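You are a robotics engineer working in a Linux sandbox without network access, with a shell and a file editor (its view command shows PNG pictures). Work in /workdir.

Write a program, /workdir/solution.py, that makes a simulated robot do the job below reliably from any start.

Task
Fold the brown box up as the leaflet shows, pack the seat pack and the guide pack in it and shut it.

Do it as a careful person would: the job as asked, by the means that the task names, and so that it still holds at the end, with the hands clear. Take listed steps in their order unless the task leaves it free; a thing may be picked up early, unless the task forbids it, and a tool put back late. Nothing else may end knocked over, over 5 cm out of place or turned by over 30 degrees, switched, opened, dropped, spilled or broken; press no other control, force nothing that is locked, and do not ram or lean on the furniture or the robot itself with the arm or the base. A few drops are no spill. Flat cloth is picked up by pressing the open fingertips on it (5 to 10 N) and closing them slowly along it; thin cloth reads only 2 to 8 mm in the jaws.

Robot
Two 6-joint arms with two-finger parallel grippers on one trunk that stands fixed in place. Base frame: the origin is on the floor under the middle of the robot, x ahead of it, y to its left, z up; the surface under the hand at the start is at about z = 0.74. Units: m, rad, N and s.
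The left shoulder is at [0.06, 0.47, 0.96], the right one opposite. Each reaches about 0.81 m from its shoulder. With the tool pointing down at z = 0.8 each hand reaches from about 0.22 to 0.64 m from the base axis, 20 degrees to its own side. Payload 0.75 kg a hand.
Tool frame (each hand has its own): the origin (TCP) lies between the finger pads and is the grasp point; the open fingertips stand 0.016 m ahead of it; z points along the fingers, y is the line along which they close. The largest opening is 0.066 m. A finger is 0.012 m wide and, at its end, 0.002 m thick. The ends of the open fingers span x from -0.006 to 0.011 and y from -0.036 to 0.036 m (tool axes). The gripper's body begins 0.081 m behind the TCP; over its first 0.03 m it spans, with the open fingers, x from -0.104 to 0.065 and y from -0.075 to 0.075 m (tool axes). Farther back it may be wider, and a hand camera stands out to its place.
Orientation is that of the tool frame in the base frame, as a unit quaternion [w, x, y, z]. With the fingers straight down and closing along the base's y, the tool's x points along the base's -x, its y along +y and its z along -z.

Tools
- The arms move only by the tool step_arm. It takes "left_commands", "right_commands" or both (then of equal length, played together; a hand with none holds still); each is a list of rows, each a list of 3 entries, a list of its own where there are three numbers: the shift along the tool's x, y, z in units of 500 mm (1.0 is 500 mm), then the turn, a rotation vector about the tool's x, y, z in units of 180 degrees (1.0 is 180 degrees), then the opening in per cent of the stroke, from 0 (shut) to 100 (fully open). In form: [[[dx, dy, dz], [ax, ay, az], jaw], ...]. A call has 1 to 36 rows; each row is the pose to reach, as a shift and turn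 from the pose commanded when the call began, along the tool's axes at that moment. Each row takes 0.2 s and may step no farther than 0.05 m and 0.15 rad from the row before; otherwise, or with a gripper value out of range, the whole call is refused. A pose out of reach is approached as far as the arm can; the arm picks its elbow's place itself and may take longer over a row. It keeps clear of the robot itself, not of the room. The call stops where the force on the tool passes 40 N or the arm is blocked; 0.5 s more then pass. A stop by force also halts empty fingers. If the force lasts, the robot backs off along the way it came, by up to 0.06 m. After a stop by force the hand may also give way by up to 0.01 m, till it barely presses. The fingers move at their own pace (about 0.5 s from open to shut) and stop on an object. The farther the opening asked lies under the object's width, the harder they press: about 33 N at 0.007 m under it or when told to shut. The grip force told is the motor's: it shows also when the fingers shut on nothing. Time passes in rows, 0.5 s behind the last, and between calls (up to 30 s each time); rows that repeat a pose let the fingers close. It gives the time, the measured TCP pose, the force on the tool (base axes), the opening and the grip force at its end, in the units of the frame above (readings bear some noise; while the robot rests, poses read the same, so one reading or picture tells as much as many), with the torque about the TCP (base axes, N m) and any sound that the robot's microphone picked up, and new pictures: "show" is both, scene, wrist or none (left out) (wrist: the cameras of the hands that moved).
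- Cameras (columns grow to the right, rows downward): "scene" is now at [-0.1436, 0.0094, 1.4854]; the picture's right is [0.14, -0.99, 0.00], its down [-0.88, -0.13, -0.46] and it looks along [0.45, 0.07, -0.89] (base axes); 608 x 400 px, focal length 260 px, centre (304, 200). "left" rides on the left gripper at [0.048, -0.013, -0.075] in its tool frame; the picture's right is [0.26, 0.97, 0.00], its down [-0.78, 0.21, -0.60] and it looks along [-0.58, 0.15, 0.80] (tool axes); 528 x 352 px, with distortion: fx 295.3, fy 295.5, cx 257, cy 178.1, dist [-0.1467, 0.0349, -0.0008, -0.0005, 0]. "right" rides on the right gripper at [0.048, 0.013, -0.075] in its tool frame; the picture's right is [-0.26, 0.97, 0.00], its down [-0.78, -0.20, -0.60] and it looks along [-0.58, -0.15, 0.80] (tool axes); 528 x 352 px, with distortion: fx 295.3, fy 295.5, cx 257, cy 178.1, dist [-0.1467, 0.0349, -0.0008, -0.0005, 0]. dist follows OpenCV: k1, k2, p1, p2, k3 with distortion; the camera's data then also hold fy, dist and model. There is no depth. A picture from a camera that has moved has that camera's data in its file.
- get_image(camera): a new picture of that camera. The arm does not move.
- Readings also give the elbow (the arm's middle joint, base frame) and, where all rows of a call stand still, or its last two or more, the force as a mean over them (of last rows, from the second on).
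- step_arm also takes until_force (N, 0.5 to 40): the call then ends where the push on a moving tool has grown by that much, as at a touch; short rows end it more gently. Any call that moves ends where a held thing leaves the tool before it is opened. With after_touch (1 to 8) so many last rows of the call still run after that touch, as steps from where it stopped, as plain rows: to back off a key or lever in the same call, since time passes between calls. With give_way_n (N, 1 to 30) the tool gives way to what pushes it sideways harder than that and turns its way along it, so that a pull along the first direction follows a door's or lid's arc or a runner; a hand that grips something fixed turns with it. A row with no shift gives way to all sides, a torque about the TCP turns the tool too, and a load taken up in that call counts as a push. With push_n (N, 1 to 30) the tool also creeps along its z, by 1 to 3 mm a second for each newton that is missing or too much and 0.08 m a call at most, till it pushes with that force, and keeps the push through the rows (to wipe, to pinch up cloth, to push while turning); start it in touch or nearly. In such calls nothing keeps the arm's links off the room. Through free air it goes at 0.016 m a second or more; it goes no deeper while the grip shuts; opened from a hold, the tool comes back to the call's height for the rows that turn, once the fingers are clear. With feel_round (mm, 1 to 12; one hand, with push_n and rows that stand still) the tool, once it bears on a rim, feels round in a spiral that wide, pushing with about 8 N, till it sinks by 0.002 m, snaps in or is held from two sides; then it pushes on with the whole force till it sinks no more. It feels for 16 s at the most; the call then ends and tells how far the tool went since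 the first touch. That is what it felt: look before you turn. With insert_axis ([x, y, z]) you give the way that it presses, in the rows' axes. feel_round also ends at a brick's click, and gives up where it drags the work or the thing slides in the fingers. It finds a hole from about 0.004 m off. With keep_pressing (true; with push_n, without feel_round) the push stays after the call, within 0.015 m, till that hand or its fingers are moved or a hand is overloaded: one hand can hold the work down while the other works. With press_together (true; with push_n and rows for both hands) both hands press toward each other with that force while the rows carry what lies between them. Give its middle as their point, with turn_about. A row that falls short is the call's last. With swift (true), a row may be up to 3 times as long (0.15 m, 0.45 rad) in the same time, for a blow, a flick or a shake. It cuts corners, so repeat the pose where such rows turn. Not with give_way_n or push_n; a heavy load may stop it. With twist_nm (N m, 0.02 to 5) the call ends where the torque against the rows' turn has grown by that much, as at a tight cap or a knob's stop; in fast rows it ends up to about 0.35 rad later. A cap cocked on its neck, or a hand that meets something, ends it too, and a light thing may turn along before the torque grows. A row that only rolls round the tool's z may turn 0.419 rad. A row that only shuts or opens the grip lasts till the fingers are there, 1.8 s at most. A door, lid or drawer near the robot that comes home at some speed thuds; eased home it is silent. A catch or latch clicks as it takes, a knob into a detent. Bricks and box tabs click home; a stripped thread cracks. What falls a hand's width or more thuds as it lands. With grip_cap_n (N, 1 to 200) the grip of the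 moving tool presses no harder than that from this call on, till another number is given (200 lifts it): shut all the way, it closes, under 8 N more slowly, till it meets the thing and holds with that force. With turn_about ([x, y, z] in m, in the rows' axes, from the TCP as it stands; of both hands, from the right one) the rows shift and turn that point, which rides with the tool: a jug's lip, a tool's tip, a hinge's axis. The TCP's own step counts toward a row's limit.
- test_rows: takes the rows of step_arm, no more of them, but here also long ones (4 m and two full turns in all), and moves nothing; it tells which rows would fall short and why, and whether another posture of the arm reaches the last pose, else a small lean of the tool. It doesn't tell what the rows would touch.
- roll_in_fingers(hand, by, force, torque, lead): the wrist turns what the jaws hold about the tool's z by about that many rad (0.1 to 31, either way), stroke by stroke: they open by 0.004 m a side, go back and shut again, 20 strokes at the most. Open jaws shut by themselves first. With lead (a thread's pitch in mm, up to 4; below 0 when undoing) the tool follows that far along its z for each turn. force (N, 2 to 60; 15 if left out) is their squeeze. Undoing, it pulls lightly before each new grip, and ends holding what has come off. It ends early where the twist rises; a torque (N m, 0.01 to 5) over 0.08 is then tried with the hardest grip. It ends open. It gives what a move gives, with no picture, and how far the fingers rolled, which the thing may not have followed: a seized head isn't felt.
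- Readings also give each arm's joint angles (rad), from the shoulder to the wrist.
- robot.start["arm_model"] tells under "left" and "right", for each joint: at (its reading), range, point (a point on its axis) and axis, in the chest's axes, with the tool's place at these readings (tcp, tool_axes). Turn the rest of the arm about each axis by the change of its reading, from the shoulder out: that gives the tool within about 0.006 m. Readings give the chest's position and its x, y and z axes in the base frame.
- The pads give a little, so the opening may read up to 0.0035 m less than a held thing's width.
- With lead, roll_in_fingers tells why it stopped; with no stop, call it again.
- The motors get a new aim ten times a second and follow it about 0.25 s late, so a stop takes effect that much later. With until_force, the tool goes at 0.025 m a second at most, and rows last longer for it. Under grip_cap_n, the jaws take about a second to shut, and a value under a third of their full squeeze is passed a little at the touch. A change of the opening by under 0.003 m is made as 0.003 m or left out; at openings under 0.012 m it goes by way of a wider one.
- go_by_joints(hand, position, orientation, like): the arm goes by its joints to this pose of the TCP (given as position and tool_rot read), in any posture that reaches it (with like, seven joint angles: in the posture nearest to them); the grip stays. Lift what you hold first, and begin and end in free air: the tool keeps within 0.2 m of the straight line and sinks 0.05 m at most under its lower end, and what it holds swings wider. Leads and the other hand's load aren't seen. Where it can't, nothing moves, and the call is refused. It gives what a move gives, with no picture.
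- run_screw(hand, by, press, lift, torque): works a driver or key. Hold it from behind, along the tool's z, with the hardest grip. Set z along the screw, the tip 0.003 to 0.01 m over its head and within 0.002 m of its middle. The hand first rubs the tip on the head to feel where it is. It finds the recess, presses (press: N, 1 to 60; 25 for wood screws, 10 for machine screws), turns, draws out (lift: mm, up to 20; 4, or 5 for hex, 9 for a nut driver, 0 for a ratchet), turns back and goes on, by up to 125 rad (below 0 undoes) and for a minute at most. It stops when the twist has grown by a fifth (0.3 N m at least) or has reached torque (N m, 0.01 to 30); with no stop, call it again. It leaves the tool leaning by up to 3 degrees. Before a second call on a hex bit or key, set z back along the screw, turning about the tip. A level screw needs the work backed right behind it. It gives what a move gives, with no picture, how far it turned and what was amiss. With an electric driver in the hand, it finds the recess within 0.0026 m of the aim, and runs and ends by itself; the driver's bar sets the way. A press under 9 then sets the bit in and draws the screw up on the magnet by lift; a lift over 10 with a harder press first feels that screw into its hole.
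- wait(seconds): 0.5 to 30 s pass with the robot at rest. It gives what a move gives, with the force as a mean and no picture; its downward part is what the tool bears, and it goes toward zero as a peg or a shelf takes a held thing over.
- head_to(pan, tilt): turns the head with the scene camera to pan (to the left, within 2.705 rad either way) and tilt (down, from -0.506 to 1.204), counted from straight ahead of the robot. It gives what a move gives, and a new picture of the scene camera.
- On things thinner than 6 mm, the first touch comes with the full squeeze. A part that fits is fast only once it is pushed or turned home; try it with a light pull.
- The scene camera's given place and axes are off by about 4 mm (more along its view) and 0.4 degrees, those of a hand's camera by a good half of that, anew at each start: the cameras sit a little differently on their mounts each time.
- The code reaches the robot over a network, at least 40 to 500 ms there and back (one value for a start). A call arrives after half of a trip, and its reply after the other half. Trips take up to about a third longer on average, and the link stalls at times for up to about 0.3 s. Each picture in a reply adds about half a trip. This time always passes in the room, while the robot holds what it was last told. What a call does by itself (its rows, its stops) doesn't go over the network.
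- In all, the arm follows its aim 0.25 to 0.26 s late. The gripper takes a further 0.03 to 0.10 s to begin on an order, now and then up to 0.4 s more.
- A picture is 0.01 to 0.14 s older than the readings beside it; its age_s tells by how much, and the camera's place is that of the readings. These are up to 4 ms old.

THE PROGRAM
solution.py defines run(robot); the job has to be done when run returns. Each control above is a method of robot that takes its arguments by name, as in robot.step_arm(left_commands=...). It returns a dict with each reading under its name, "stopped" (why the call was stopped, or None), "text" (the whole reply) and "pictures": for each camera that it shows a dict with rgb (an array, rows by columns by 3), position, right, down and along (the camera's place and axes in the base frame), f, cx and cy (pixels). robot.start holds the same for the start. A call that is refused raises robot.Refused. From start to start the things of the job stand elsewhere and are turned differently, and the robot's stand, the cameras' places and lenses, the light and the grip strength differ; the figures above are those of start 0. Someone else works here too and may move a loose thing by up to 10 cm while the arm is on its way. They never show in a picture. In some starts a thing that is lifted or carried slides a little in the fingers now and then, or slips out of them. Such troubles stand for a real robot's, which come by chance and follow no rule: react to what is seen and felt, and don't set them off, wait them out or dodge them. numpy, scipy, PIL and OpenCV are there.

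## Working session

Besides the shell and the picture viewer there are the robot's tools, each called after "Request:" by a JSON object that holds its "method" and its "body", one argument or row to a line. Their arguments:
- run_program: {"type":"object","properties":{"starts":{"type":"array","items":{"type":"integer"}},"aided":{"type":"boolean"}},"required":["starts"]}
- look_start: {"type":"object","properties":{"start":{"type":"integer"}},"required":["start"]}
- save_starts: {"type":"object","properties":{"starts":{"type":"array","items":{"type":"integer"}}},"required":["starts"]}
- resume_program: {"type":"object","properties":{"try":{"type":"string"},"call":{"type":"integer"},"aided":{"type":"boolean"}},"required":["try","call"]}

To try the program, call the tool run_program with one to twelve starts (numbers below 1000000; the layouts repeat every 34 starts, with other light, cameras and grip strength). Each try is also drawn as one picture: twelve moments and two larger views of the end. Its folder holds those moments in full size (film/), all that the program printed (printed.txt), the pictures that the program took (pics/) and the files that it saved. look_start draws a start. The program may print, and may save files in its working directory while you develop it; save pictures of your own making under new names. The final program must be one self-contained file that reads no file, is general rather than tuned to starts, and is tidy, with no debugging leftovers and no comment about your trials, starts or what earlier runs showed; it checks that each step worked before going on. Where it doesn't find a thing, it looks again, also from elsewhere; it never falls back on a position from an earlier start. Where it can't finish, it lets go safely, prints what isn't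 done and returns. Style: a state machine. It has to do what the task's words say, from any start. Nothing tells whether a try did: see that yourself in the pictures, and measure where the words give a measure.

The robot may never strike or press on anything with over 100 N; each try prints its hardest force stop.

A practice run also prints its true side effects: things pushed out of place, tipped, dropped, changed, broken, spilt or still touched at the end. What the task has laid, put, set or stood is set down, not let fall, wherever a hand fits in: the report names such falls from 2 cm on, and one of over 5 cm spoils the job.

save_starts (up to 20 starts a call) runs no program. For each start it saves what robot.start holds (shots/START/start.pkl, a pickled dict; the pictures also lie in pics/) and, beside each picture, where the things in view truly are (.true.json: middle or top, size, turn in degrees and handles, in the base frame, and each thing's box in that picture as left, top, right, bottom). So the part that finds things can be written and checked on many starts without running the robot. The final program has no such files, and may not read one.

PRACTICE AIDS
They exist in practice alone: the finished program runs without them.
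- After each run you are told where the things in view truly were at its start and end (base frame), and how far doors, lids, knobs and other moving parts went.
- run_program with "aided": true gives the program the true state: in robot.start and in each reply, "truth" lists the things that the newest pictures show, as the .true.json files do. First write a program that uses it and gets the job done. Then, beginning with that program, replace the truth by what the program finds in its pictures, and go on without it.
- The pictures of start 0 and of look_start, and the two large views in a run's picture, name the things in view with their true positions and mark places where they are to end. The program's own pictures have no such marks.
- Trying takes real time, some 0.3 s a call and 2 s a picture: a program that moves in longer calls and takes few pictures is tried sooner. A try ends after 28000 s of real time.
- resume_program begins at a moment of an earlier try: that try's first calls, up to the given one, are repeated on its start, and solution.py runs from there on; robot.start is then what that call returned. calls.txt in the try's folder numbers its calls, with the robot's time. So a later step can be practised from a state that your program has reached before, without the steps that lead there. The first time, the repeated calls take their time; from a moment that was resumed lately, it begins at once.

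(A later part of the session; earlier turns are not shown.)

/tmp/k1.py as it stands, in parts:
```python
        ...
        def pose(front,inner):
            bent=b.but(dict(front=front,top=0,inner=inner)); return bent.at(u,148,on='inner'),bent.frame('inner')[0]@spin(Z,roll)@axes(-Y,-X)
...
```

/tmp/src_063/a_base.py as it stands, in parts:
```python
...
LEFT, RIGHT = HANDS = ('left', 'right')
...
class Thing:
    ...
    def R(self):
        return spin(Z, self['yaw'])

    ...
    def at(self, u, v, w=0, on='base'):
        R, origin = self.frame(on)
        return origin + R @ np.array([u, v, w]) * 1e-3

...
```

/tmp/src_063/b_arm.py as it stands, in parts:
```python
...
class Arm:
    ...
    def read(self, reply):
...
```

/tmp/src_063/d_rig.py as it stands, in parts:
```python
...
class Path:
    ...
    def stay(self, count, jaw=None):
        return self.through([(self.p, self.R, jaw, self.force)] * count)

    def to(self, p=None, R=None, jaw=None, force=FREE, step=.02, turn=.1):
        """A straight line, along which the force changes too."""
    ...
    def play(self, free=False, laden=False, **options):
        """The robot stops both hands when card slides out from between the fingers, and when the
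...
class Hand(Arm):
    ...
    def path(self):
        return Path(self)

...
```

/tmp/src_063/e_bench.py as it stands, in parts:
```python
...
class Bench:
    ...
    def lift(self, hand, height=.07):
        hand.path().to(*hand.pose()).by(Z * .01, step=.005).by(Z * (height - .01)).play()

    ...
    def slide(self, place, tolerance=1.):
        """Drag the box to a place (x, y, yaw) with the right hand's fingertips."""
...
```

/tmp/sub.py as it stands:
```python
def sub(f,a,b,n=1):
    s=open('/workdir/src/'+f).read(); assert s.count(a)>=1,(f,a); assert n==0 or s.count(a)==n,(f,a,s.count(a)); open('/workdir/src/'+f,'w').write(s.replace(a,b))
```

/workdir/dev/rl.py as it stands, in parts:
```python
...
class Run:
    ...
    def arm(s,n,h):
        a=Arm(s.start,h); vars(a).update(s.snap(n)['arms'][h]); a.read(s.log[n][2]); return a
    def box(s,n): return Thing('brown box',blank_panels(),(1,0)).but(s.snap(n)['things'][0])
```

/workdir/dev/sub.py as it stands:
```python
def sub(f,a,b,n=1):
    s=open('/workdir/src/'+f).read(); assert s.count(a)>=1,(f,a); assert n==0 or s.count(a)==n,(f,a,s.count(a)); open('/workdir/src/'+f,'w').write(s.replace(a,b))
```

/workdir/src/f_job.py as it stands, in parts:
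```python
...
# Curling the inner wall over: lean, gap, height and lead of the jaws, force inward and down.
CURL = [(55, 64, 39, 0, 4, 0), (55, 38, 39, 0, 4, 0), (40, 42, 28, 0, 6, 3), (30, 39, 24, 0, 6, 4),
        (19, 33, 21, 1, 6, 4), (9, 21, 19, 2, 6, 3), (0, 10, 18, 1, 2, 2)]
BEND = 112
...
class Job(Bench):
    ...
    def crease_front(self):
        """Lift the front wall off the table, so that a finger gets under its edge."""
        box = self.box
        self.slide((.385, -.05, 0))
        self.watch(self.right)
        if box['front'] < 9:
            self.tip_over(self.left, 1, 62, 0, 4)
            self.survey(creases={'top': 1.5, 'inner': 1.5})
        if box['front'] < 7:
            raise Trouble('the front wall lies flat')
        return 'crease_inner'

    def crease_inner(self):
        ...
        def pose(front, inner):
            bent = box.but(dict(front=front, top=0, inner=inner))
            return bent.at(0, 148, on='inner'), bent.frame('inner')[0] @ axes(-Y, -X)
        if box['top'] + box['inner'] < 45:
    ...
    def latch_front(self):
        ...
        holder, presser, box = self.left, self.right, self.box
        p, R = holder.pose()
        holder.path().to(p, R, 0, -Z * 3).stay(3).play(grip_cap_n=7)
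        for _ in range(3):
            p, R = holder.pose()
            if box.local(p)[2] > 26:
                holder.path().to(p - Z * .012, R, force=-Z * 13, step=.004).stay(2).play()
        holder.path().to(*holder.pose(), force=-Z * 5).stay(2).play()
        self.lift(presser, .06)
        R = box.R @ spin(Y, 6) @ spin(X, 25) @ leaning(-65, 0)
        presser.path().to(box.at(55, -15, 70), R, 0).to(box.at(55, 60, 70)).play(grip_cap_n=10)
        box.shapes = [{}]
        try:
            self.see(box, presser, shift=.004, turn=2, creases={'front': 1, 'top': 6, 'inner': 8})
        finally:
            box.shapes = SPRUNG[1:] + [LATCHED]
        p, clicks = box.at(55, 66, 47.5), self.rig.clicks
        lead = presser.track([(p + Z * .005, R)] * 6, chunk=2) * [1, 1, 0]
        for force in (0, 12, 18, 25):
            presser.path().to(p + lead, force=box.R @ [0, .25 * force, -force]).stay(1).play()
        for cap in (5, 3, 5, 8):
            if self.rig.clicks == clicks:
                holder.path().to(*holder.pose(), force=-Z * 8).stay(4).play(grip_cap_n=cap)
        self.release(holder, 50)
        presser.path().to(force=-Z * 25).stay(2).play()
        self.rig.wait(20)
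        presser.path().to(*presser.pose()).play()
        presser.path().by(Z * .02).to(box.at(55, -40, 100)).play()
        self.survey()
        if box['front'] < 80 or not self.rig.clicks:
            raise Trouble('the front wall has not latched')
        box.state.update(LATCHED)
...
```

```bash
cd /workdir && python3 - <<'E'
exec(open('/workdir/dev/sub.py').read())
sub('f_job.py','self.slide((.385, -.05, 0))','self.slide((.385, -.04, 0))')
sub('f_job.py',"bent.at(0, 148, on='inner')","bent.at(-25, 148, on='inner')")
E
python3 dev/dry2.py 0 -v until=fold_lid 2>&1 | tail -6 | cut -c1-200; python3 dev/build.py from=063_start17:189 until=crease_back
```

```text
0 crease_front 42s l room 0.15 q5 0.29 far 0.522; r room 0.43 q5 0.64 far 0.513; {}
0 crease_inner 23s l room 0.20 q5 0.51 far 0.567; {}
0 roll_front 31s l room 0.47 q5 0.49 far 0.480; r room 0.53 q5 0.54 far 0.451; {}
0 latch_front 58s l room 0.45 q5 0.79 far 0.481; r room 0.21 q5 0.54 far 0.576; {'r.f/l.rail': (3, 144)}
0 crease_back 36s r room 0.25 q5 0.32 far 0.570; {}
time 635 calls 167 pics 115
built
```

Request:
{"method": "resume_program", "body": {
  "try": "063_start17",
  "call": 189,
  "aided": true
}}

```text
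start 17: the program ran to its end; ended at 639 s after 99 calls; force stops 0; side effects: none; picture: runs/064_start17/film.png
truly, at the start (base frame, m): brown box middle [0.388, 0.015, 0.741], turned 175.0 degrees; seat pack middle [0.349, 0.347, 0.752], turned 72.0 degrees; brown box inside top [0.388, 0.013, 0.743], turned 175.0 degrees; guide pack middle [0.453, 0.274, 0.75], turned -45.0 degrees; brown box right side middle [0.285, 0.024, 0.741], turned to 0.0 degrees (shut 90.0, open 0.0); brown box right back ear middle [0.277, -0.068, 0.741], turned to 0.0 degrees (shut 90.0, open 0.0); brown box back wall middle [0.38, -0.078, 0.741], turned to -0.0 degrees (shut 90.0, open 0.0); brown box right front ear middle [0.293, 0.119, 0.741], turned to -0.0 degrees (shut 90.0, open 0.0); brown box right lid wing middle [0.279, -0.16, 0.741], turned to 0.0 degrees (shut 90.0, open 0.0); brown box front wall middle [0.396, 0.108, 0.741], turned to -0.0 degrees (shut 90.0, open 0.0); brown box lid middle [0.372, -0.166, 0.741], turned to 0.0 degrees (shut 90.0, open 0.0); brown box inner wall middle [0.4, 0.157, 0.741], turned to 0.0 degrees (shut 90.0, open 0.0); brown box wall top middle [0.398, 0.133, 0.741], turned to -0.0 degrees (shut 90.0, open 0.0); brown box left side middle [0.491, 0.006, 0.741], turned to 0.0 degrees (shut 90.0, open 0.0); brown box left back ear middle [0.482, -0.086, 0.741], turned to 0.0 degrees (shut 90.0, open 0.0); brown box left front ear middle [0.498, 0.101, 0.741], turned to -0.0 degrees (shut 90.0, open 0.0)
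truly, at the end (base frame, m): brown box middle [0.377, -0.055, 0.742], turned -178.0 degrees; seat pack middle [0.349, 0.347, 0.752], turned 72.0 degrees; brown box inside top [0.377, -0.057, 0.743], turned -178.0 degrees; guide pack middle [0.453, 0.274, 0.75], turned -45.0 degrees; brown box lid flap middle [0.387, -0.319, 0.742], turned to 0.0 degrees (shut 90.0, open 0.0); brown box right lid wing middle [0.291, -0.242, 0.742], turned to 0.2 degrees (shut 90.0, open 0.0); brown box lid middle [0.384, -0.236, 0.742], turned to 0.0 degrees (shut 90.0, open 0.0); brown box left lid wing middle [0.477, -0.235, 0.742], turned to 0.1 degrees (shut 90.0, open 0.0); brown box wall top middle [0.374, 0.014, 0.784], turned to 92.4 degrees (shut 90.0, open 0.0); brown box right back ear middle [0.322, -0.127, 0.763], turned to 86.2 degrees (shut 90.0, open 0.0); brown box back wall middle [0.38, -0.148, 0.742], turned to -0.0 degrees (shut 90.0, open 0.0); brown box front wall middle [0.374, 0.017, 0.763], turned to 89.3 degrees (shut 90.0, open 0.0); brown box right front ear middle [0.32, 0.011, 0.763], turned to 89.5 degrees (shut 90.0, open 0.0); brown box inner wall middle [0.375, 0.01, 0.763], turned to 86.6 degrees (shut 90.0, open 0.0); brown box left back ear middle [0.437, -0.123, 0.763], turned to 85.9 degrees (shut 90.0, open 0.0); brown box right side middle [0.295, -0.058, 0.763], turned to 89.7 degrees (shut 90.0, open 0.0)
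truly, parts that move: brown box right side turns from 90 (shut) to 0 (open) degrees: 0 at the start, 0 to 142.9 on the way, 89.7 at the end; brown box right back ear turns from 90 (shut) to 0 (open) degrees: 0 at the start, -19.5 to 146.5 on the way, 86.2 at the end; brown box back wall turns from 90 (shut) to 0 (open) degrees: -0 at the start, -0.9 to 0.4 on the way, -0 at the end; brown box right front ear turns from 90 (shut) to 0 (open) degrees: -0 at the start, -19.5 to 145.8 on the way, 89.5 at the end; brown box right lid wing turns from 90 (shut) to 0 (open) degrees: 0 at the start, 0 to 0.2 on the way, 0.2 at the end; brown box front wall turns from 90 (shut) to 0 (open) degrees: -0 at the start, -4.1 to 90.7 on the way, 89.3 at the end; brown box lid turns from 90 (shut) to 0 (open) degrees: 0 at the start, -0.2 to 0.2 on the way, 0 at the end; brown box inner wall turns from 90 (shut) to 0 (open) degrees: 0 at the start, 0 to 126.2 on the way, 86.6 at the end
```

```bash
cd /workdir && d=$(ls -d runs/*/ | tail -1); echo $d; cut -c1-200 $d/out.txt | tail -n +14
```

```text
runs/064_start17/
  m 205 crease_front.tip_over l[-83.5 73.5 35.6] e[-1 -2 1] F[1 3 4] w1.9 box[381 -16 -0] front 48 top 8 inner 6 side- 84 tilt 62 
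  m 207 crease_front.tip_over l[-83.4 47.7 15.9] e[-0 2 -2] F[-1 2 9] w1.9 box[381 -53 2] front 26 top 1 inner 1 side- 85 
  m 208 tip_over.release l[-87.0 46.0 68.7] e[-0 -0 1] F[-2 1 9] w22.9  
  m 209 survey.watch l[-31.3 322.3 198.6] e[-2 1 0] F[-3 2 4] w65.9  
 v 212 crease_front.survey brown slr ok 0.98/717 s6 moved[0 -3 -0] err[1.9 3.2 0.3]  |  
## 212 crease_inner t 464 real 47  
  m 213 grip.approach l[-26.9 168.3 55.4] e[-2 3 -2] F[3 -7 -8] w35.8  
 v 215 grip.approach brown sl ok 0.90/335 s1 moved[-0 1 -0] err[1.5 4.2 0.2]  |  
  m 216 crease_inner.grip l[-21.8 135.6 28.7] e[3 -3 1] F[-0 0 -3] w2.2 box[382 -52 2] front 13 top 13 inner 18 
  m 217 crease_inner l[-24.3 113.5 22.8] e[1 2 -2] F[0 -2 5] w1.9 box[380 -49 2] front 9 top 8 inner 104 tilt 9 
  m 219 crease_inner l[-24.8 124.3 40.5] e[0 -0 -1] F[1 -1 -2] w1.9 box[378 -51 2] front 20 top 1 inner 57 
  m 220 crease_inner.release l[-25.3 136.7 88.7] e[-0 2 -2] F[-1 2 5] w22.9  
  m 221 survey.watch l[-31.6 323.2 199.8] e[-2 2 1] F[0 1 -2] w65.9  
 v 224 crease_inner.survey brown slr ok 0.97/664 s5 moved[-3 2 -0] err[1.7 3.1 -0.0]  |  
## 224 roll_front t 489 real 73  
  m 225 press.approach r[-20.5 -29.5 39.4] e[-0 -1 -0] F[-0 1 1] w65.9  
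 v 227 press.approach brown sr ok 0.93/250 s0 moved[0 0 -0] err[2.2 3.7 0.2]  |  
  m 228 roll_front.press r[-19.6 -12.4 3.5] e[0 -0 0] F[-1 -2 -9] w65.9  
  m 229 roll_front.approach l[-30.2 136.9 69.1] e[-0 2 -2] F[2 -6 -6] w65.9  
 v 231 roll_front.approach brown sl ok 0.92/268 s0 moved[0 0 0] err[1.8 3.7 0.5]  |  
  m 232 roll_front l[-30.5 52.2 68.1] e[-0 -3 3] F[0 -1 3] w62.2 front 91 fe+ 90 fe- 90 
  m 233 roll_front l[-30.4 58.9 58.0] e[-0 -3 3] F[-1 1 3] w36.6  
  m 234 roll_front l[-31.6 54.7 42.1] e[-2 -2 1] F[0 -5 -10] w39.0 top 4 inner 76 
  m 235 roll_front l[-31.3 53.6 34.9] e[-1 -3 1] F[1 -7 -10] w36.5 top 7 inner 95 
  m 236 roll_front l[-31.0 54.7 30.6] e[-1 -3 3] F[1 -5 -7] w30.9 top 9 inner 112 
  m 237 roll_front l[-30.9 57.9 27.2] e[-1 -5 5] F[-2 -1 5] w20.3 top 18 inner 126 
  m 238 roll_front l[-31.3 59.9 26.6] e[-1 -8 6] F[-3 4 5] w16.0 top 31 
roll_front: the left hand reads a width of 16.0 mm
## 238 recover t 522 real 107  
  m 239 let_go.release l[-54.8 68.4 63.6] e[0 0 -0] F[-2 2 4] w33.4 front 61 top 14 inner 85 fe+ 86 fe- 87 
  m 240 let_go.lift l[-56.4 69.1 177.8] e[-2 1 -1] F[-2 1 4] w33.4 front 52 top 13 inner 71 
  m 241 let_go.release r[-20.1 -34.0 46.4] e[-0 -0 -2] F[-2 -3 1] w65.9  
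  m 242 let_go.lift r[-19.4 -35.3 177.5] e[1 -1 -1] F[-2 -3 2] w65.9  
  m 243 survey.watch l[-29.5 321.9 199.4] e[-1 1 1] F[-0 0 6] w65.9  
  m 244 survey.watch r[-51.8 -318.1 198.7] e[-1 0 0] F[-1 -1 -2] w65.9  
 v 247 recover.survey brown slr ok 0.95/649 s2 moved[-0 -1 0] err[1.7 4.7 0.0] front 48/52 top 40/13 inner 44/71 |  
## 247 look t 545 real 130  
## 249 crease_front t 548 real 132  
  m 250 crease_front.watch r[-50.9 -319.5 199.5] e[0 -1 1] F[0 -0 1] w65.9  
## 250 crease_inner t 551 real 134  
## 250 roll_front t 551 real 134  
  m 251 press.approach r[-21.1 -29.4 38.5] e[-1 -0 -1] F[-1 -0 -1] w65.9  
 v 253 press.approach brown sr ok 0.95/286 s0 moved[1 -0 -0] err[2.2 3.9 0.2] front 47/52 top 42/13 inner 43/71 |  
  m 254 roll_front.press r[-20.1 -12.7 3.6] e[-0 -1 0] F[-0 -0 -10] w65.9  
  m 255 roll_front.approach l[-29.2 124.3 91.0] e[1 -0 0] F[-0 -1 -1] w65.9  
 v 257 roll_front.approach brown sl ok 0.98/253 s4 moved[-0 -1 -0] err[2.5 3.2 0.1] front 48/52 top 39/13 inner 45/71 |  
  m 258 roll_front l[-30.4 53.3 67.2] e[-0 -1 2] F[-1 1 4] w62.4 box[378 -52 2] front 91 
  m 259 roll_front l[-30.1 59.5 56.8] e[-0 -3 2] F[-0 -1 3] w36.2  
  m 260 roll_front l[-31.0 55.1 41.0] e[-1 -2 -1] F[1 -8 -13] w38.6  
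  m 261 roll_front l[-31.9 54.0 32.8] e[-2 -2 -1] F[-0 -5 -5] w37.9 front 89 top 16 inner 90 
  m 262 roll_front l[-32.2 54.9 27.8] e[-2 -3 0] F[-1 -2 -2] w29.3 front 91 top 20 inner 108 
  m 263 roll_front l[-32.3 58.8 25.3] e[-2 -4 3] F[-1 -3 4] w18.6 box[378 -54 2] top 28 inner 123 
  m 264 roll_front l[-32.7 61.9 24.2] e[-3 -6 3] F[1 -1 -1] w11.8 top 45 side+ 87 side- 87 
## 264 latch_front t 580 real 169  
  m 265 latch_front l[-32.8 61.8 24.1] e[-0 -0 -0] F[-0 -1 -2] w12.5 top 46 
  m 266 latch_front l[-32.9 61.9 23.9] e[-0 0 -0] F[-2 1 -2] w12.2  
  m 267 latch_front.lift r[-19.6 -15.1 60.9] e[0 -0 -2] F[-2 -3 1] w65.9 top 48 
  m 268 latch_front r[55.2 58.5 66.9] e[0 -2 -3] F[-1 0 -1] w33.0  
 v 270 latch_front brown sr ok 0.94/218 s2 moved[-1 -2 0] err[0.9 4.4 0.3] top 54/49 inner 118/122 |  
  m 271 latch_front r[55.6 64.8 50.1] e[1 -1 -2] F[1 3 -4] w15.0 top 49 
  m 272 latch_front r[53.7 64.8 49.7] e[-1 -2 -4] F[2 4 -5] w0.0  
  m 273 latch_front r[56.7 67.7 56.5] e[1 0 0] F[2 4 -5] w0.0 inner 122 
  m 274 latch_front r[55.0 65.7 48.7] e[1 -1 1] F[-0 1 -2] w0.0  
  m 275 latch_front r[54.9 65.2 48.3] e[1 -1 1] F[1 4 -9] w0.2 top 56 
  m 276 latch_front r[55.1 65.0 47.8] e[1 -1 0] F[-0 4 -14] w0.2 top 61 inner 118 
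  m 277 latch_front r[54.9 64.4 46.3] e[1 -2 -1] F[-1 4 -16] w0.3 top 78 inner 103 side+ 89 side- 89 
  m 278 latch_front l[-32.7 65.7 17.9] e[-0 0 -1] F[-0 -0 -5] w9.1 top 80 inner 100 heard: click, click
  m 279 latch_front.release l[-56.9 65.8 61.3] e[-0 1 -1] F[-1 1 3] w33.1 top 81 
  m 280 latch_front r[54.2 62.8 45.0] e[-0 -4 -2] F[-1 -2 -14] w1.0 top 89 inner 92 
  m 282 latch_front r[53.9 59.0 42.4] e[-1 -0 -1] F[-0 -0 -0] w0.0 top 92 inner 87 
  m 283 latch_front r[53.9 -40.7 98.4] e[-1 -1 -2] F[-0 -1 3] w0.0  
  m 284 survey.watch l[-27.8 320.7 200.2] e[-1 -1 2] F[-1 0 6] w65.9  
  m 285 survey.watch r[-52.3 -317.7 198.3] e[-1 1 -0] F[-1 -1 -0] w65.9  
 v 288 latch_front.survey brown slr ok 0.97/821 s10 moved[-1 -3 1] err[1.0 2.0 0.4] top 59/92 inner 128/87 side+ 86/90 side- 86/90 fe- 86/90 | fe- 90 
## 288 crease_back t 639 real 235  
## end 288 t 639 real 235   [0.2 0.1 0.0 -2.0 0.5 -2.5] [0.0 -0.2 -0.1 1.1 -1.2 3.3]
```

```bash
cd /workdir && cat dev/rl.py | head -40; python3 - <<'E'
import sys; sys.path.insert(0,'/workdir/dev')
from rl import *
r=Run('064_start17')
for name,k,q,n in r.log:
    if n in (235,236,237,238,262,263,264,265,266,278): print(n,name,{a:b for a,b in k.items() if 'comm' not in a},[round(x[2]*.66,1) for x in k.get('left_commands',[])],q['left_width'],q['left_gripper_force'],q['left_contact_force'],q['left_moment'],q['left_tool_rot'])
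E
for s in 0 10 12; do awk '/^## .* roll_front/,/^## .* crease_back/' runs/063_start$s/out.txt | sed -n '17,48p' | grep -v "r\[5.*w[0-9.]*  $" | cut -c1-150; done
```

```text
import sys,glob,pickle,numpy as np
ns={}; exec(''.join(open(f).read() for f in sorted(glob.glob('/workdir/src/*.py'))),ns); globals().update(ns)
np.set_printoptions(suppress=True,linewidth=200,precision=2)
def load(f):
    out=[]; f=open(f,'rb')
    while True:
        try: out.append(pickle.load(f))
        except EOFError: return out
def rundir(r): return glob.glob('/workdir/runs/%s*'%r)[0]
class Run:
    def __init__(s,r):
        s.d=rundir(r); s.log={l[3]:l for l in load(s.d+'/log.pkl')}; s.fits=load(s.d+'/fits.pkl'); s.start=list(s.log.values())[0][2]
    def snap(s,n): return [f for f in s.fits if f[0]<n][-1][4]
    def arm(s,n,h):
        a=Arm(s.start,h); vars(a).update(s.snap(n)['arms'][h]); a.read(s.log[n][2]); return a
    def box(s,n): return Thing('brown box',blank_panels(),(1,0)).but(s.snap(n)['things'][0])
  m 257 roll_front l[-29.5 62.6 53.8] e[2 1 -2] F[2 -8 -10] w40.6 top 36 fe+ 102 fe- 106 
  m 258 roll_front l[-30.0 66.0 31.3] e[-0 -2 3] F[-1 -1 1] w11.4 box[375 -65 2] top 54 inner 114 side+ 87 side- 87 fe+ 90 fe- 90 
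## 258 latch_front t 620 real 630  
  m 259 latch_front l[-30.2 66.9 30.9] e[-0 1 -0] F[-1 -1 0] w9.4 top 55 inner 120 
  m 260 latch_front l[-32.5 67.4 17.3] e[-2 1 -2] F[-0 0 -7] w9.2 top 59 
  m 261 latch_front l[-33.4 67.3 16.3] e[-1 -0 -1] F[0 -0 -4] w8.8 top 60 
  m 262 latch_front.lift r[-20.7 -14.4 63.1] e[-0 -1 -0] F[-0 -1 1] w65.8  
 v 265 latch_front brown sr ok 0.96/200 s2 moved[-2 -2 1] err[6.6 2.8 0.8] top 55/60 side+ 83/88 fe- 86/90 |  
  m 270 latch_front r[55.6 65.2 47.6] e[0 -0 0] F[-0 3 -12] w0.0 top 63 inner 117 
  m 271 latch_front r[55.5 65.2 47.2] e[-0 -0 -0] F[-2 1 -13] w0.0 top 67 inner 113 
  m 272 latch_front r[55.4 64.5 46.4] e[-0 -1 -1] F[-3 2 -14] w0.0 top 77 inner 103 side+ 88 
  m 273 latch_front l[-32.2 70.8 13.2] e[-0 0 -1] F[-1 2 -3] w9.2 top 81 inner 99 side- 89 heard: click, click
  m 274 latch_front.release l[-55.3 70.6 56.4] e[-0 -0 -2] F[-2 1 4] w33.2 box[373 -64 2] top 82 inner 97 
  m 275 latch_front r[54.4 60.8 43.8] e[-1 -4 -4] F[-1 -2 -9] w0.0 top 88 inner 92 
  m 277 latch_front r[53.0 58.6 41.5] e[-1 -1 -2] F[-0 1 -3] w0.0 top 92 inner 87 
  m 279 survey.watch l[-22.6 321.7 199.4] e[-0 -0 1] F[-0 0 6] w66.0  
  m 280 survey.watch r[-59.9 -317.5 198.9] e[-0 -1 0] F[-2 -1 0] w66.0  
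 v 283 latch_front.survey brown slr ok 0.86/831 s9 moved[-1 -1 -0] err[7.5 2.1 0.6] top 64/92 inner 124/87 side+ 84/90 side- 86/90 fe+ 86/90 fe- 85/90
## 283 crease_back t 687 real 699  
  m 242 roll_front l[-29.8 80.6 63.2] e[0 -1 -0] F[3 -9 -8] w40.3 front 89 
  m 243 roll_front l[-29.2 69.4 59.6] e[1 -0 -0] F[2 -9 -10] w40.3 front 91 top 16 inner 12 fe+ 102 fe- 97 
  m 244 roll_front l[-29.5 61.9 55.2] e[1 -0 -0] F[2 -7 -8] w40.5 top 29 side+ 84 fe+ 106 fe- 99 
  m 245 roll_front l[-29.8 63.8 33.8] e[0 -4 5] F[-2 1 4] w11.9 front 89 top 50 inner 112 side+ 86 side- 86 fe+ 90 fe- 90 
## 245 latch_front t 543 real 551  
  m 246 latch_front l[-30.0 63.8 33.9] e[-0 0 0] F[0 -3 -1] w12.3  
  m 247 latch_front l[-33.0 64.8 18.6] e[-3 1 -3] F[-1 1 -3] w10.1 top 56 inner 120 
  m 248 latch_front l[-33.9 64.8 17.9] e[-1 0 -1] F[1 -2 -5] w9.7 top 58 
  m 249 latch_front.lift r[-21.6 -14.2 61.1] e[-1 0 -2] F[-2 -4 5] w66.0  
 v 252 latch_front brown sr ok 0.93/138 s1 moved[-1 -3 0] err[0.3 -0.8 -0.0] side- 84/88 fe- 86/90 |  
  m 257 latch_front r[55.8 65.3 47.6] e[1 0 0] F[-1 1 -8] w0.7 top 61 inner 119 side- 88 
  m 258 latch_front r[55.7 65.5 47.3] e[1 0 -0] F[-2 2 -12] w0.7 top 63 inner 116 side+ 88 
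  m 259 latch_front r[55.2 64.8 45.1] e[1 -0 -2] F[-3 1 -13] w0.0 top 81 inner 99 heard: click, click
  m 260 latch_front.release l[-55.3 69.4 61.9] e[0 1 -1] F[-3 3 6] w33.2 top 83 inner 96 
  m 261 latch_front r[54.6 62.6 44.2] e[0 -2 -3] F[-3 -5 -10] w0.0 box[387 -60 3] top 89 inner 91 
  m 263 latch_front r[53.7 62.0 43.7] e[-0 1 0] F[1 1 -2] w0.0 top 93 inner 86 side+ 90 side- 90 
  m 265 survey.watch l[-32.4 320.9 201.4] e[-1 -1 3] F[0 0 4] w66.0  
  m 266 survey.watch r[-64.7 -318.4 199.4] e[0 -1 1] F[-1 -0 -2] w66.0 box[386 -62 3]  
 v 269 latch_front.survey brown slr ok 0.94/671 s4 moved[-4 -2 0] err[-0.9 -1.1 0.5] top 60/92 inner 127/86 side- 84/90 fe- 86/90 |  
## 269 crease_back t 604 real 614  
  m 281 roll_front l[-28.1 70.2 59.0] e[2 0 -0] F[1 -8 -9] w41.4 top 17 inner 12 fe+ 98 fe- 97 
  m 282 roll_front l[-28.3 63.5 54.8] e[3 2 -0] F[1 -8 -12] w41.8 box[385 -57 3] top 30 fe+ 100 fe- 99 
  m 283 roll_front l[-29.4 65.3 30.5] e[1 -3 2] F[-2 -0 3] w8.9 top 68 inner 110 side+ 88 side- 88 fe+ 90 fe- 90 
## 283 latch_front t 622 real 663  
  m 284 latch_front l[-29.4 65.3 30.5] e[0 -0 0] F[0 -2 -4] w8.9  
  m 285 latch_front l[-29.0 65.7 23.6] e[0 0 5] F[-0 -1 -8] w8.9 top 69 
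  m 286 latch_front l[-29.1 65.5 22.9] e[-0 -0 -1] F[-0 1 -3] w8.9  
  m 287 latch_front.lift r[-16.8 -16.8 62.7] e[3 -2 -0] F[-3 -4 6] w65.9  
 v 290 latch_front brown sr ok 0.96/140 s1 moved[-1 -1 0] err[2.4 -1.8 -0.4] top 54/69 inner 118/111 side- 85/88 fe- 86/90 |  
  m 297 latch_front r[53.9 64.4 43.6] e[-1 -3 -4] F[-4 1 -14] w0.0 top 77 inner 103 
  m 298 latch_front l[-28.6 68.4 22.2] e[-0 0 -0] F[-1 1 -5] w8.9 top 82 inner 99 heard: click, click
  m 299 latch_front.release l[-54.2 67.8 63.6] e[-2 -1 -3] F[-3 5 5] w32.9 top 85 inner 94 
  m 300 latch_front r[53.6 61.9 42.1] e[-1 -5 -5] F[-3 -5 -10] w0.0 top 90 inner 90 
  m 302 latch_front r[52.6 59.5 41.3] e[-1 -1 -0] F[-1 -1 1] w0.0 top 93 inner 86 side+ 90 side- 90 
  m 304 survey.watch l[-27.9 320.7 199.2] e[1 -1 1] F[-1 1 4] w65.9  
  m 305 survey.watch r[-64.6 -316.3 200.5] e[-0 1 2] F[-1 -1 -2] w65.9  
 v 308 latch_front.survey brown slr ok 0.81/842 s9 moved[-1 0 0] err[2.6 -1.7 -0.1] top 64/93 inner 124/86 side- 85/90 fe+ 86/90 fe- 86/90 |  
## 308 crease_back t 684 real 722  Traceback (most recent call last):
  File "<stdin>", line 4, in <module>
TypeError: cannot unpack non-iterable int object
```

```bash
cd /workdir && python3 - <<'E'
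import sys; sys.path.insert(0,'/workdir/dev')
from rl import *
r=Run('064_start17')
for name,k,q,n in r.log.values():
    if n in (235,236,237,238,262,263,264,265,266,278):
        a=r.arm(n,LEFT); b=r.box(n); p,R=a.pose(); L=b.R.T@R
        print(n,{a:b for a,b in k.items() if 'comm' not in a},[round(x[2]*.66,1) for x in k.get('left_commands',[])],q['left_width'],q['left_gripper_force'],q['left_contact_force'],q['left_moment'],'lean %.1f'%np.degrees(np.arctan2(-L[1,2],-L[2,2])))
E
```

```text
235 {} [39.2, 38.5, 37.8, 37.0] 0.0365 0.6 [-10.7, 16.4, 7.7] [-0.1, -0.26, 0.21] lean 30.2
236 {} [35.2, 33.5, 31.8, 30.0] 0.0309 2.9 [-7.9, 19.4, 8.5] [-0.21, -0.09, 0.01] lean 19.6
237 {} [26.8, 23.5, 20.2, 17.0] 0.0203 15.6 [-5.3, 16.6, 11.9] [-0.16, 0.11, -0.07] lean 10.0
238 {} [14.5, 12.0, 9.5, 7.0] 0.016 19.4 [-3.2, 10.8, 6.6] [-0.44, 0.1, -0.16] lean 1.7
262 {} [35.2, 33.5, 31.8, 30.0] 0.0293 3.8 [-10.7, 21.9, 8.9] [-0.23, -0.05, 0.03] lean 19.3
263 {} [26.8, 23.5, 20.2, 17.0] 0.0186 6.7 [-10.2, 23.8, 10.2] [-0.26, 0.12, -0.07] lean 9.5
264 {} [14.5, 12.0, 9.5, 7.0] 0.0118 17.6 [-6.4, 11.5, 9.9] [-0.24, 0.13, -0.06] lean 0.7
265 {'grip_cap_n': 7} [0.0, 0.0, 0.0, 0.0] 0.0125 7.4 [-2.4, 7.9, 6.7] [-0.01, -0.05, -0.09] lean 0.4
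266 {} [0.0, 0.0, 0.0] 0.0122 6.9 [-2.7, 10.6, 10.5] [-0.26, -0.07, -0.3] lean 0.3
278 {'grip_cap_n': 5} [0.0, 0.0, 0.0, 0.0, 0.0] 0.0091 5.9 [-0.8, 5.4, 6.1] [-0.24, -0.1, -0.29] lean -0.4
```

```bash
cd /workdir && python3 - <<'E'
exec(open('/workdir/dev/sub.py').read())
sub('f_job.py','''CURL = [(55, 64, 39, 0, 4, 0), (55, 38, 39, 0, 4, 0), (40, 42, 28, 0, 6, 3), (30, 39, 24, 0, 6, 4),
        (19, 33, 21, 1, 6, 4), (9, 21, 19, 2, 6, 3), (0, 10, 18, 1, 2, 2)]''','''CURL = [(55, 64, 39, 0, 4, 0), (55, 38, 39, 0, 4, 0), (40, 42, 28, 0, 6, 3), (35, 42, 20, 0, 6, 4),
        (29, 37, 15, 1, 6, 4), (22, 27, 13, 2, 6, 4), (14, 20, 13, 3, 5, 4), (3, 13, 13, 3, 3, 3), (0, 9, 13, 2, 2, 2)]''')
E
python3 dev/dry2.py 0 -v until=fold_lid 2>&1 | tail -4 | cut -c1-200; python3 dev/build.py from=064_start17:224 until=crease_back
python3 - <<'E'
import sys; sys.path.insert(0,'/workdir/dev')
from rl import *
for s in (0,6,10,12,17,20):
    r=Run('063_start%d'%s); print(s,[max(l[2].get(h+'_gripper_force',0) for l in r.log.values()) for h in HANDS])
E
```

```text
0 roll_front 34s l room 0.46 q5 0.46 far 0.479; r room 0.53 q5 0.54 far 0.451; {}
0 latch_front 58s l room 0.44 q5 0.79 far 0.481; r room 0.21 q5 0.54 far 0.576; {'r.f/l.rail': (2, 146)}
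0 crease_back 36s r room 0.25 q5 0.32 far 0.570; {}
time 638 calls 169 pics 115
built
0 [33.4, 33.3]
6 [12.7, 21.3]
10 [33.5, 33.7]
12 [22.2, 22.8]
17 [29.2, 29.6]
20 [27.3, 27.6]
```

Request:
{"method": "resume_program", "body": {
  "try": "064_start17",
  "call": 224,
  "aided": true
}}

```text
start 17: the program ran to its end; ended at 589 s after 43 calls; force stops 0; side effects: none; picture: runs/065_start17/film.png
truly, at the start (base frame, m): brown box middle [0.388, 0.015, 0.741], turned 175.0 degrees; seat pack middle [0.349, 0.347, 0.752], turned 72.0 degrees; brown box inside top [0.388, 0.013, 0.743], turned 175.0 degrees; guide pack middle [0.453, 0.274, 0.75], turned -45.0 degrees; brown box right side middle [0.285, 0.024, 0.741], turned to 0.0 degrees (shut 90.0, open 0.0); brown box right back ear middle [0.277, -0.068, 0.741], turned to 0.0 degrees (shut 90.0, open 0.0); brown box back wall middle [0.38, -0.078, 0.741], turned to -0.0 degrees (shut 90.0, open 0.0); brown box right front ear middle [0.293, 0.119, 0.741], turned to -0.0 degrees (shut 90.0, open 0.0); brown box right lid wing middle [0.279, -0.16, 0.741], turned to 0.0 degrees (shut 90.0, open 0.0); brown box front wall middle [0.396, 0.108, 0.741], turned to -0.0 degrees (shut 90.0, open 0.0); brown box lid middle [0.372, -0.166, 0.741], turned to 0.0 degrees (shut 90.0, open 0.0); brown box inner wall middle [0.4, 0.157, 0.741], turned to 0.0 degrees (shut 90.0, open 0.0); brown box wall top middle [0.398, 0.133, 0.741], turned to -0.0 degrees (shut 90.0, open 0.0); brown box left side middle [0.491, 0.006, 0.741], turned to 0.0 degrees (shut 90.0, open 0.0); brown box left back ear middle [0.482, -0.086, 0.741], turned to 0.0 degrees (shut 90.0, open 0.0); brown box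 left front ear middle [0.498, 0.101, 0.741], turned to -0.0 degrees (shut 90.0, open 0.0)
truly, at the end (base frame, m): brown box middle [0.374, -0.053, 0.741], turned -178.0 degrees; seat pack middle [0.349, 0.347, 0.752], turned 72.0 degrees; brown box inside top [0.374, -0.055, 0.743], turned -178.0 degrees; guide pack middle [0.453, 0.274, 0.75], turned -45.0 degrees; brown box lid flap middle [0.383, -0.318, 0.742], turned to 0.0 degrees (shut 90.0, open 0.0); brown box right lid wing middle [0.287, -0.24, 0.742], turned to 0.2 degrees (shut 90.0, open 0.0); brown box lid middle [0.38, -0.234, 0.742], turned to -0.0 degrees (shut 90.0, open 0.0); brown box left lid wing middle [0.473, -0.234, 0.742], turned to 0.1 degrees (shut 90.0, open 0.0); brown box wall top middle [0.372, 0.016, 0.784], turned to 92.5 degrees (shut 90.0, open 0.0); brown box right back ear middle [0.319, -0.125, 0.763], turned to 86.3 degrees (shut 90.0, open 0.0); brown box back wall middle [0.377, -0.146, 0.742], turned to 0.0 degrees (shut 90.0, open 0.0); brown box front wall middle [0.372, 0.019, 0.763], turned to 89.3 degrees (shut 90.0, open 0.0); brown box right front ear middle [0.317, 0.014, 0.763], turned to 89.5 degrees (shut 90.0, open 0.0); brown box inner wall middle [0.372, 0.012, 0.763], turned to 86.6 degrees (shut 90.0, open 0.0); brown box left back ear middle [0.434, -0.121, 0.763], turned to 86.0 degrees (shut 90.0, open 0.0); brown box right side middle [0.292, -0.056, 0.763], turned to 89.7 degrees (shut 90.0, open 0.0)
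truly, parts that move: brown box right side turns from 90 (shut) to 0 (open) degrees: 0 at the start, 0 to 89.7 on the way, 89.7 at the end; brown box right back ear turns from 90 (shut) to 0 (open) degrees: 0 at the start, 0 to 86.4 on the way, 86.3 at the end; brown box back wall turns from 90 (shut) to 0 (open) degrees: -0 at the start, -1 to 0.2 on the way, 0 at the end; brown box right front ear turns from 90 (shut) to 0 (open) degrees: -0 at the start, -0 to 90.9 on the way, 89.5 at the end; brown box right lid wing turns from 90 (shut) to 0 (open) degrees: 0 at the start, 0 to 0.2 on the way, 0.2 at the end; brown box front wall turns from 90 (shut) to 0 (open) degrees: -0 at the start, -0 to 90.7 on the way, 89.3 at the end; brown box lid turns from 90 (shut) to 0 (open) degrees: 0 at the start, -0.3 to 0.1 on the way, -0 at the end; brown box inner wall turns from 90 (shut) to 0 (open) degrees: 0 at the start, 0 to 125.5 on the way, 86.6 at the end
```

```bash
cd /workdir && d=$(ls -d runs/*/ | tail -1); echo $d; cut -c1-200 $d/out.txt | tail -n +7
```

```text
runs/065_start17/
  m 232 roll_front l[-29.4 52.5 67.7] e[1 -2 2] F[-0 -2 1] w62.2 front 91 fe+ 90 fe- 90 
  m 233 roll_front l[-29.6 59.0 58.2] e[0 -3 4] F[-1 1 3] w36.2  
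  m 234 roll_front l[-31.3 54.5 42.8] e[-1 -2 1] F[-0 -5 -12] w39.5 top 4 inner 76 
  m 235 roll_front l[-30.8 53.0 33.3] e[-1 -3 1] F[-0 -5 -10] w39.5 top 7 inner 94 
  m 236 roll_front l[-30.4 54.1 26.7] e[-0 -3 3] F[3 -10 -17] w34.1 box[378 -52 2] top 9 inner 111 
  m 237 roll_front l[-29.7 56.9 23.8] e[0 -4 5] F[-1 -4 -0] w24.8 top 14 inner 126 
  m 238 roll_front l[-29.9 58.7 22.4] e[0 -5 5] F[0 -4 -4] w18.7 top 28 
  m 239 roll_front l[-30.3 61.2 21.5] e[-0 -6 6] F[-2 0 3] w12.5 top 44 inner 124 side+ 87 
  m 240 roll_front l[-30.4 63.0 20.5] e[-0 -6 5] F[-3 3 5] w8.6 top 56 inner 122 side- 87 
## 240 latch_front t 524 real 35  
  m 241 latch_front l[-30.4 63.2 20.6] e[-0 0 0] F[0 -3 -0] w8.5 top 58 
  m 242 latch_front l[-30.6 63.3 20.4] e[-0 0 -0] F[-1 0 -0] w8.3 top 59 
  m 243 latch_front.lift r[-20.1 -14.3 61.7] e[-0 0 -2] F[0 -1 -1] w65.9 top 60 inner 120 
  m 244 latch_front r[55.7 59.0 67.0] e[1 -1 -3] F[-1 0 -1] w27.0 box[377 -53 2]  
 v 246 latch_front brown sr ok 0.93/204 s3 moved[-2 -3 1] err[1.4 4.0 0.5] top 55/60 fe+ 86/90 fe- 86/90 |  
  m 247 latch_front r[53.1 63.4 47.9] e[-2 -3 -5] F[-1 -1 2] w8.0  
  m 248 latch_front r[54.8 67.4 53.1] e[-2 -0 -3] F[-0 -0 -0] w0.0  
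  m 249 latch_front r[55.7 67.9 56.6] e[-1 1 1] F[-2 -3 3] w0.0  
  m 250 latch_front r[54.7 64.9 47.8] e[-1 -1 0] F[-0 -1 -0] w0.0  
  m 251 latch_front r[54.8 65.2 47.8] e[-1 -0 0] F[-1 1 -10] w0.0  
  m 252 latch_front r[54.5 65.1 47.7] e[-1 -0 0] F[-1 2 -12] w0.3 top 61 
  m 253 latch_front r[54.4 65.4 47.6] e[-2 -0 0] F[-2 3 -18] w0.3 inner 118 tilt 2 
  m 254 latch_front l[-30.7 66.3 20.0] e[-0 1 -1] F[-1 0 -3] w8.5 top 64 inner 115 tilt 2 
  m 255 latch_front l[-31.1 66.6 19.6] e[-0 0 -0] F[-0 -0 -4] w8.6 box[375 -53 2] top 69 inner 111 tilt 2 
  m 256 latch_front l[-31.4 66.9 19.0] e[-0 0 -1] F[-1 0 -4] w8.6 top 73 inner 107 side+ 88 tilt 2 
  m 257 latch_front l[-31.9 67.1 18.5] e[-0 0 -0] F[-0 0 -4] w8.8 top 78 inner 103 tilt 2 
  m 258 latch_front.release l[-55.6 68.6 62.6] e[-1 1 -1] F[-2 1 5] w32.8 top 84 inner 96 heard: click, click
  m 259 latch_front r[52.8 63.1 44.5] e[-3 -2 -3] F[-2 -4 -12] w0.6 top 89 inner 90 side- 89 
  m 261 latch_front r[51.3 60.1 42.9] e[-1 -1 -0] F[1 1 -1] w0.0 top 92 inner 87 
  m 262 latch_front r[55.0 -40.3 98.8] e[0 -0 -1] F[-2 -2 2] w0.0  
  m 263 survey.watch l[-23.3 320.8 200.1] e[-1 -1 2] F[-1 1 8] w65.8  
  m 264 survey.watch r[-54.7 -318.1 198.5] e[-1 -0 0] F[-1 -0 -1] w65.9  
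 v 267 latch_front.survey brown slr ok 0.97/803 s10 moved[-3 -1 -0] err[0.6 2.5 0.8] top 59/92 inner 129/87 side+ 85/90 side- 86/90 fe+ 86/90 fe- 86/90 |  
## 267 crease_back t 588 real 95  
## end 267 t 588 real 95   [0.2 0.1 -0.0 -2.0 0.5 -2.5] [0.0 -0.2 -0.0 1.1 -1.2 3.4]
```

```bash
cd /workdir && python3 - <<'E'
exec(open('/workdir/dev/sub.py').read())
sub('f_job.py','''        self.lift(presser, .06)
''','''        self.lift(presser, .02)
''')
sub('f_job.py','''        for force in (0, 12, 18, 25):
            presser.path().to(p + lead, force=box.R @ [0, .25 * force, -force]).stay(1).play()
        for cap in (5, 3, 5, 8):
            if self.rig.clicks == clicks:
                holder.path().to(*holder.pose(), force=-Z * 8).stay(4).play(grip_cap_n=cap)
''','''        push = box.R @ [0, .25, -1]
        presser.path().to(p + lead).stay(1).play()
        presser.path().to(force=push * 12).stay(3).to(force=push * 18).stay(3).play()
        for force, cap in zip(range(25, 33), itertools.cycle((5, 3, 5, 8))):
            if self.rig.clicks == clicks:
                presser.path().to(force=push * force).stay(1).play()
                holder.path().to(*holder.pose(), force=-Z * 8).stay(4).play(grip_cap_n=cap)
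''')
E
python3 dev/dry2.py 0 -v until=fold_lid 2>&1 | tail -4 | cut -c1-200
python3 dev/ov.py 063_start10 386; grep -A6 "^## 356" runs/063_start10/out.txt | head -3; awk '/^## 356/,/^## 405/' runs/063_start10/out.txt | grep -E " v |shut:" | cut -c1-220;  awk '/^## 370/,/^## end/' runs/063_start0/out.txt | grep -E " v .*survey|shut:" | cut -c1-220; awk '/^## 412/,/^## end/' runs/063_start12/out.txt | grep -E " v .*survey|shut:" | cut -c1-220
```

```text
0 roll_front 34s l room 0.46 q5 0.46 far 0.479; r room 0.53 q5 0.54 far 0.451; {}
0 latch_front 57s l room 0.44 q5 0.79 far 0.481; r room 0.21 q5 0.54 far 0.576; {'r.f/l.rail': (11, 146)}
0 crease_back 36s r room 0.25 q5 0.32 far 0.570; {}
time 637 calls 167 pics 115
386 0.9542097488921714 677 {'x': np.float64(0.37), 'y': np.float64(0.028), 'z': np.float64(0.742), 'yaw': np.float64(0.587), 'front': np.float64(88.644), 'top': np.float64(90.26), 'inner': np.float64(94.611), 'back': np.float64(89.411), 'lid': np.float64(87.707), 'flap': np.float64(69.243), 'side+': np.float64(88.866), 'front ear+': np.float64(84.756), 'back ear+': np.float64(85.759), 'wing+': np.float64(87.826), 'side-': np.float64(83.597), 'front ear-': np.float64(85.107), 'back ear-': np.float64(84.884), 'wing-': np.float64(87.909)}
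## 356 shut t 820 real 861  
  m 358 press.approach l[0.5 94.2 80.1] e[0 1 1] F[2 -5 -5] w65.8  
 v 360 press.approach brown sl ok 0.87/281 s2 moved[0 0 -0] err[-1.4 -1.8 -0.1] inner 95/89 side- 84/89 fe+ 85/90 fe- 85/90 |  
 v 360 press.approach brown sl ok 0.87/281 s2 moved[0 0 -0] err[-1.4 -1.8 -0.1] inner 95/89 side- 84/89 fe+ 85/90 fe- 85/90 |  
 v 364 tuck.approach brown sr ok 0.79/212 s1 moved[-0 0 -0] err[-0.8 -2.2 0.1] inner 95/89 side- 84/89 fe+ 85/90 fe- 85/90 |  
 v 386 shut.survey brown slr ok 0.95/671 s16 moved[0 1 0] err[-0.2 -1.1 0.2] inner 95/90 lid 88/93 flap 69/87 side- 84/90 fe+ 85/90 fe- 85/90 be+ 86/90 be- 85/90 |  
shut: the lid is not shut
 v 389 recover.survey brown slr ok 0.93/691 s2 moved[0 0 -0] err[-0.2 -0.9 0.2] inner 95/90 lid 88/93 flap 69/87 side- 83/90 fe+ 85/90 fe- 85/90 be+ 85/90 be- 85/90 |  
 v 394 shut.approach brown sr ok 0.91/354 s1 moved[-1 -0 0] err[-1.3 -1.1 0.4] inner 95/90 lid 88/93 flap 69/87 side- 83/90 fe+ 85/90 fe- 85/90 be+ 85/90 be- 84/90 |  
 v 405 shut.survey brown slr ok 0.97/704 s2 moved[1 1 -0] err[-0.2 -0.1 0.3] inner 95/90 lid 88/93 flap 68/87 side- 83/89 fe+ 85/90 fe- 85/90 be+ 85/90 be- 84/90 |  
shut: the lid is not shut
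 v 400 shut.survey brown slr ok 0.96/759 s13 moved[-1 0 -0] err[6.5 2.0 0.5] inner 95/90 lid 88/93 flap 70/87 side- 85/90 fe+ 85/90 fe- 85/90 be+ 85/90 be- 85/90 wing+ 84/88 |  
shut: the lid is not shut
 v 403 recover.survey brown slr ok 0.95/770 s2 moved[-0 -0 0] err[6.4 2.0 0.5] inner 95/90 lid 88/93 flap 70/87 side- 85/90 fe+ 85/90 fe- 85/90 be+ 85/90 be- 85/90 wing+ 84/88 |  
 v 419 shut.survey brown slr ok 0.93/797 s1 moved[1 1 -0] err[6.9 3.2 0.6] inner 95/90 lid 88/93 flap 69/87 side- 85/90 fe+ 85/90 fe- 85/90 be+ 85/90 be- 84/90 wing+ 84/88 |  
shut: the lid is not shut
 v 422 recover.survey brown slr ok 0.94/789 s1 moved[0 0 0] err[6.9 3.4 0.6] inner 95/90 lid 88/93 flap 69/87 side- 85/90 fe+ 85/90 fe- 85/90 be+ 84/90 be- 84/90 wing+ 84/88 |  
 v 438 shut.survey brown slr ok 0.95/791 s1 moved[0 1 -0] err[6.9 4.1 0.6] inner 95/90 lid 87/92 flap 70/88 side- 85/89 fe+ 85/90 fe- 85/90 be+ 84/90 be- 84/90 wing+ 84/88 |  
 v 441 shut.survey brown slr ok 0.90/730 s15 moved[1 3 -0] err[1.9 -1.7 0.0] inner 92/88 lid 87/92 flap 70/88 side- 85/89 fe+ 85/90 fe- 86/90 be- 86/90 |  
```

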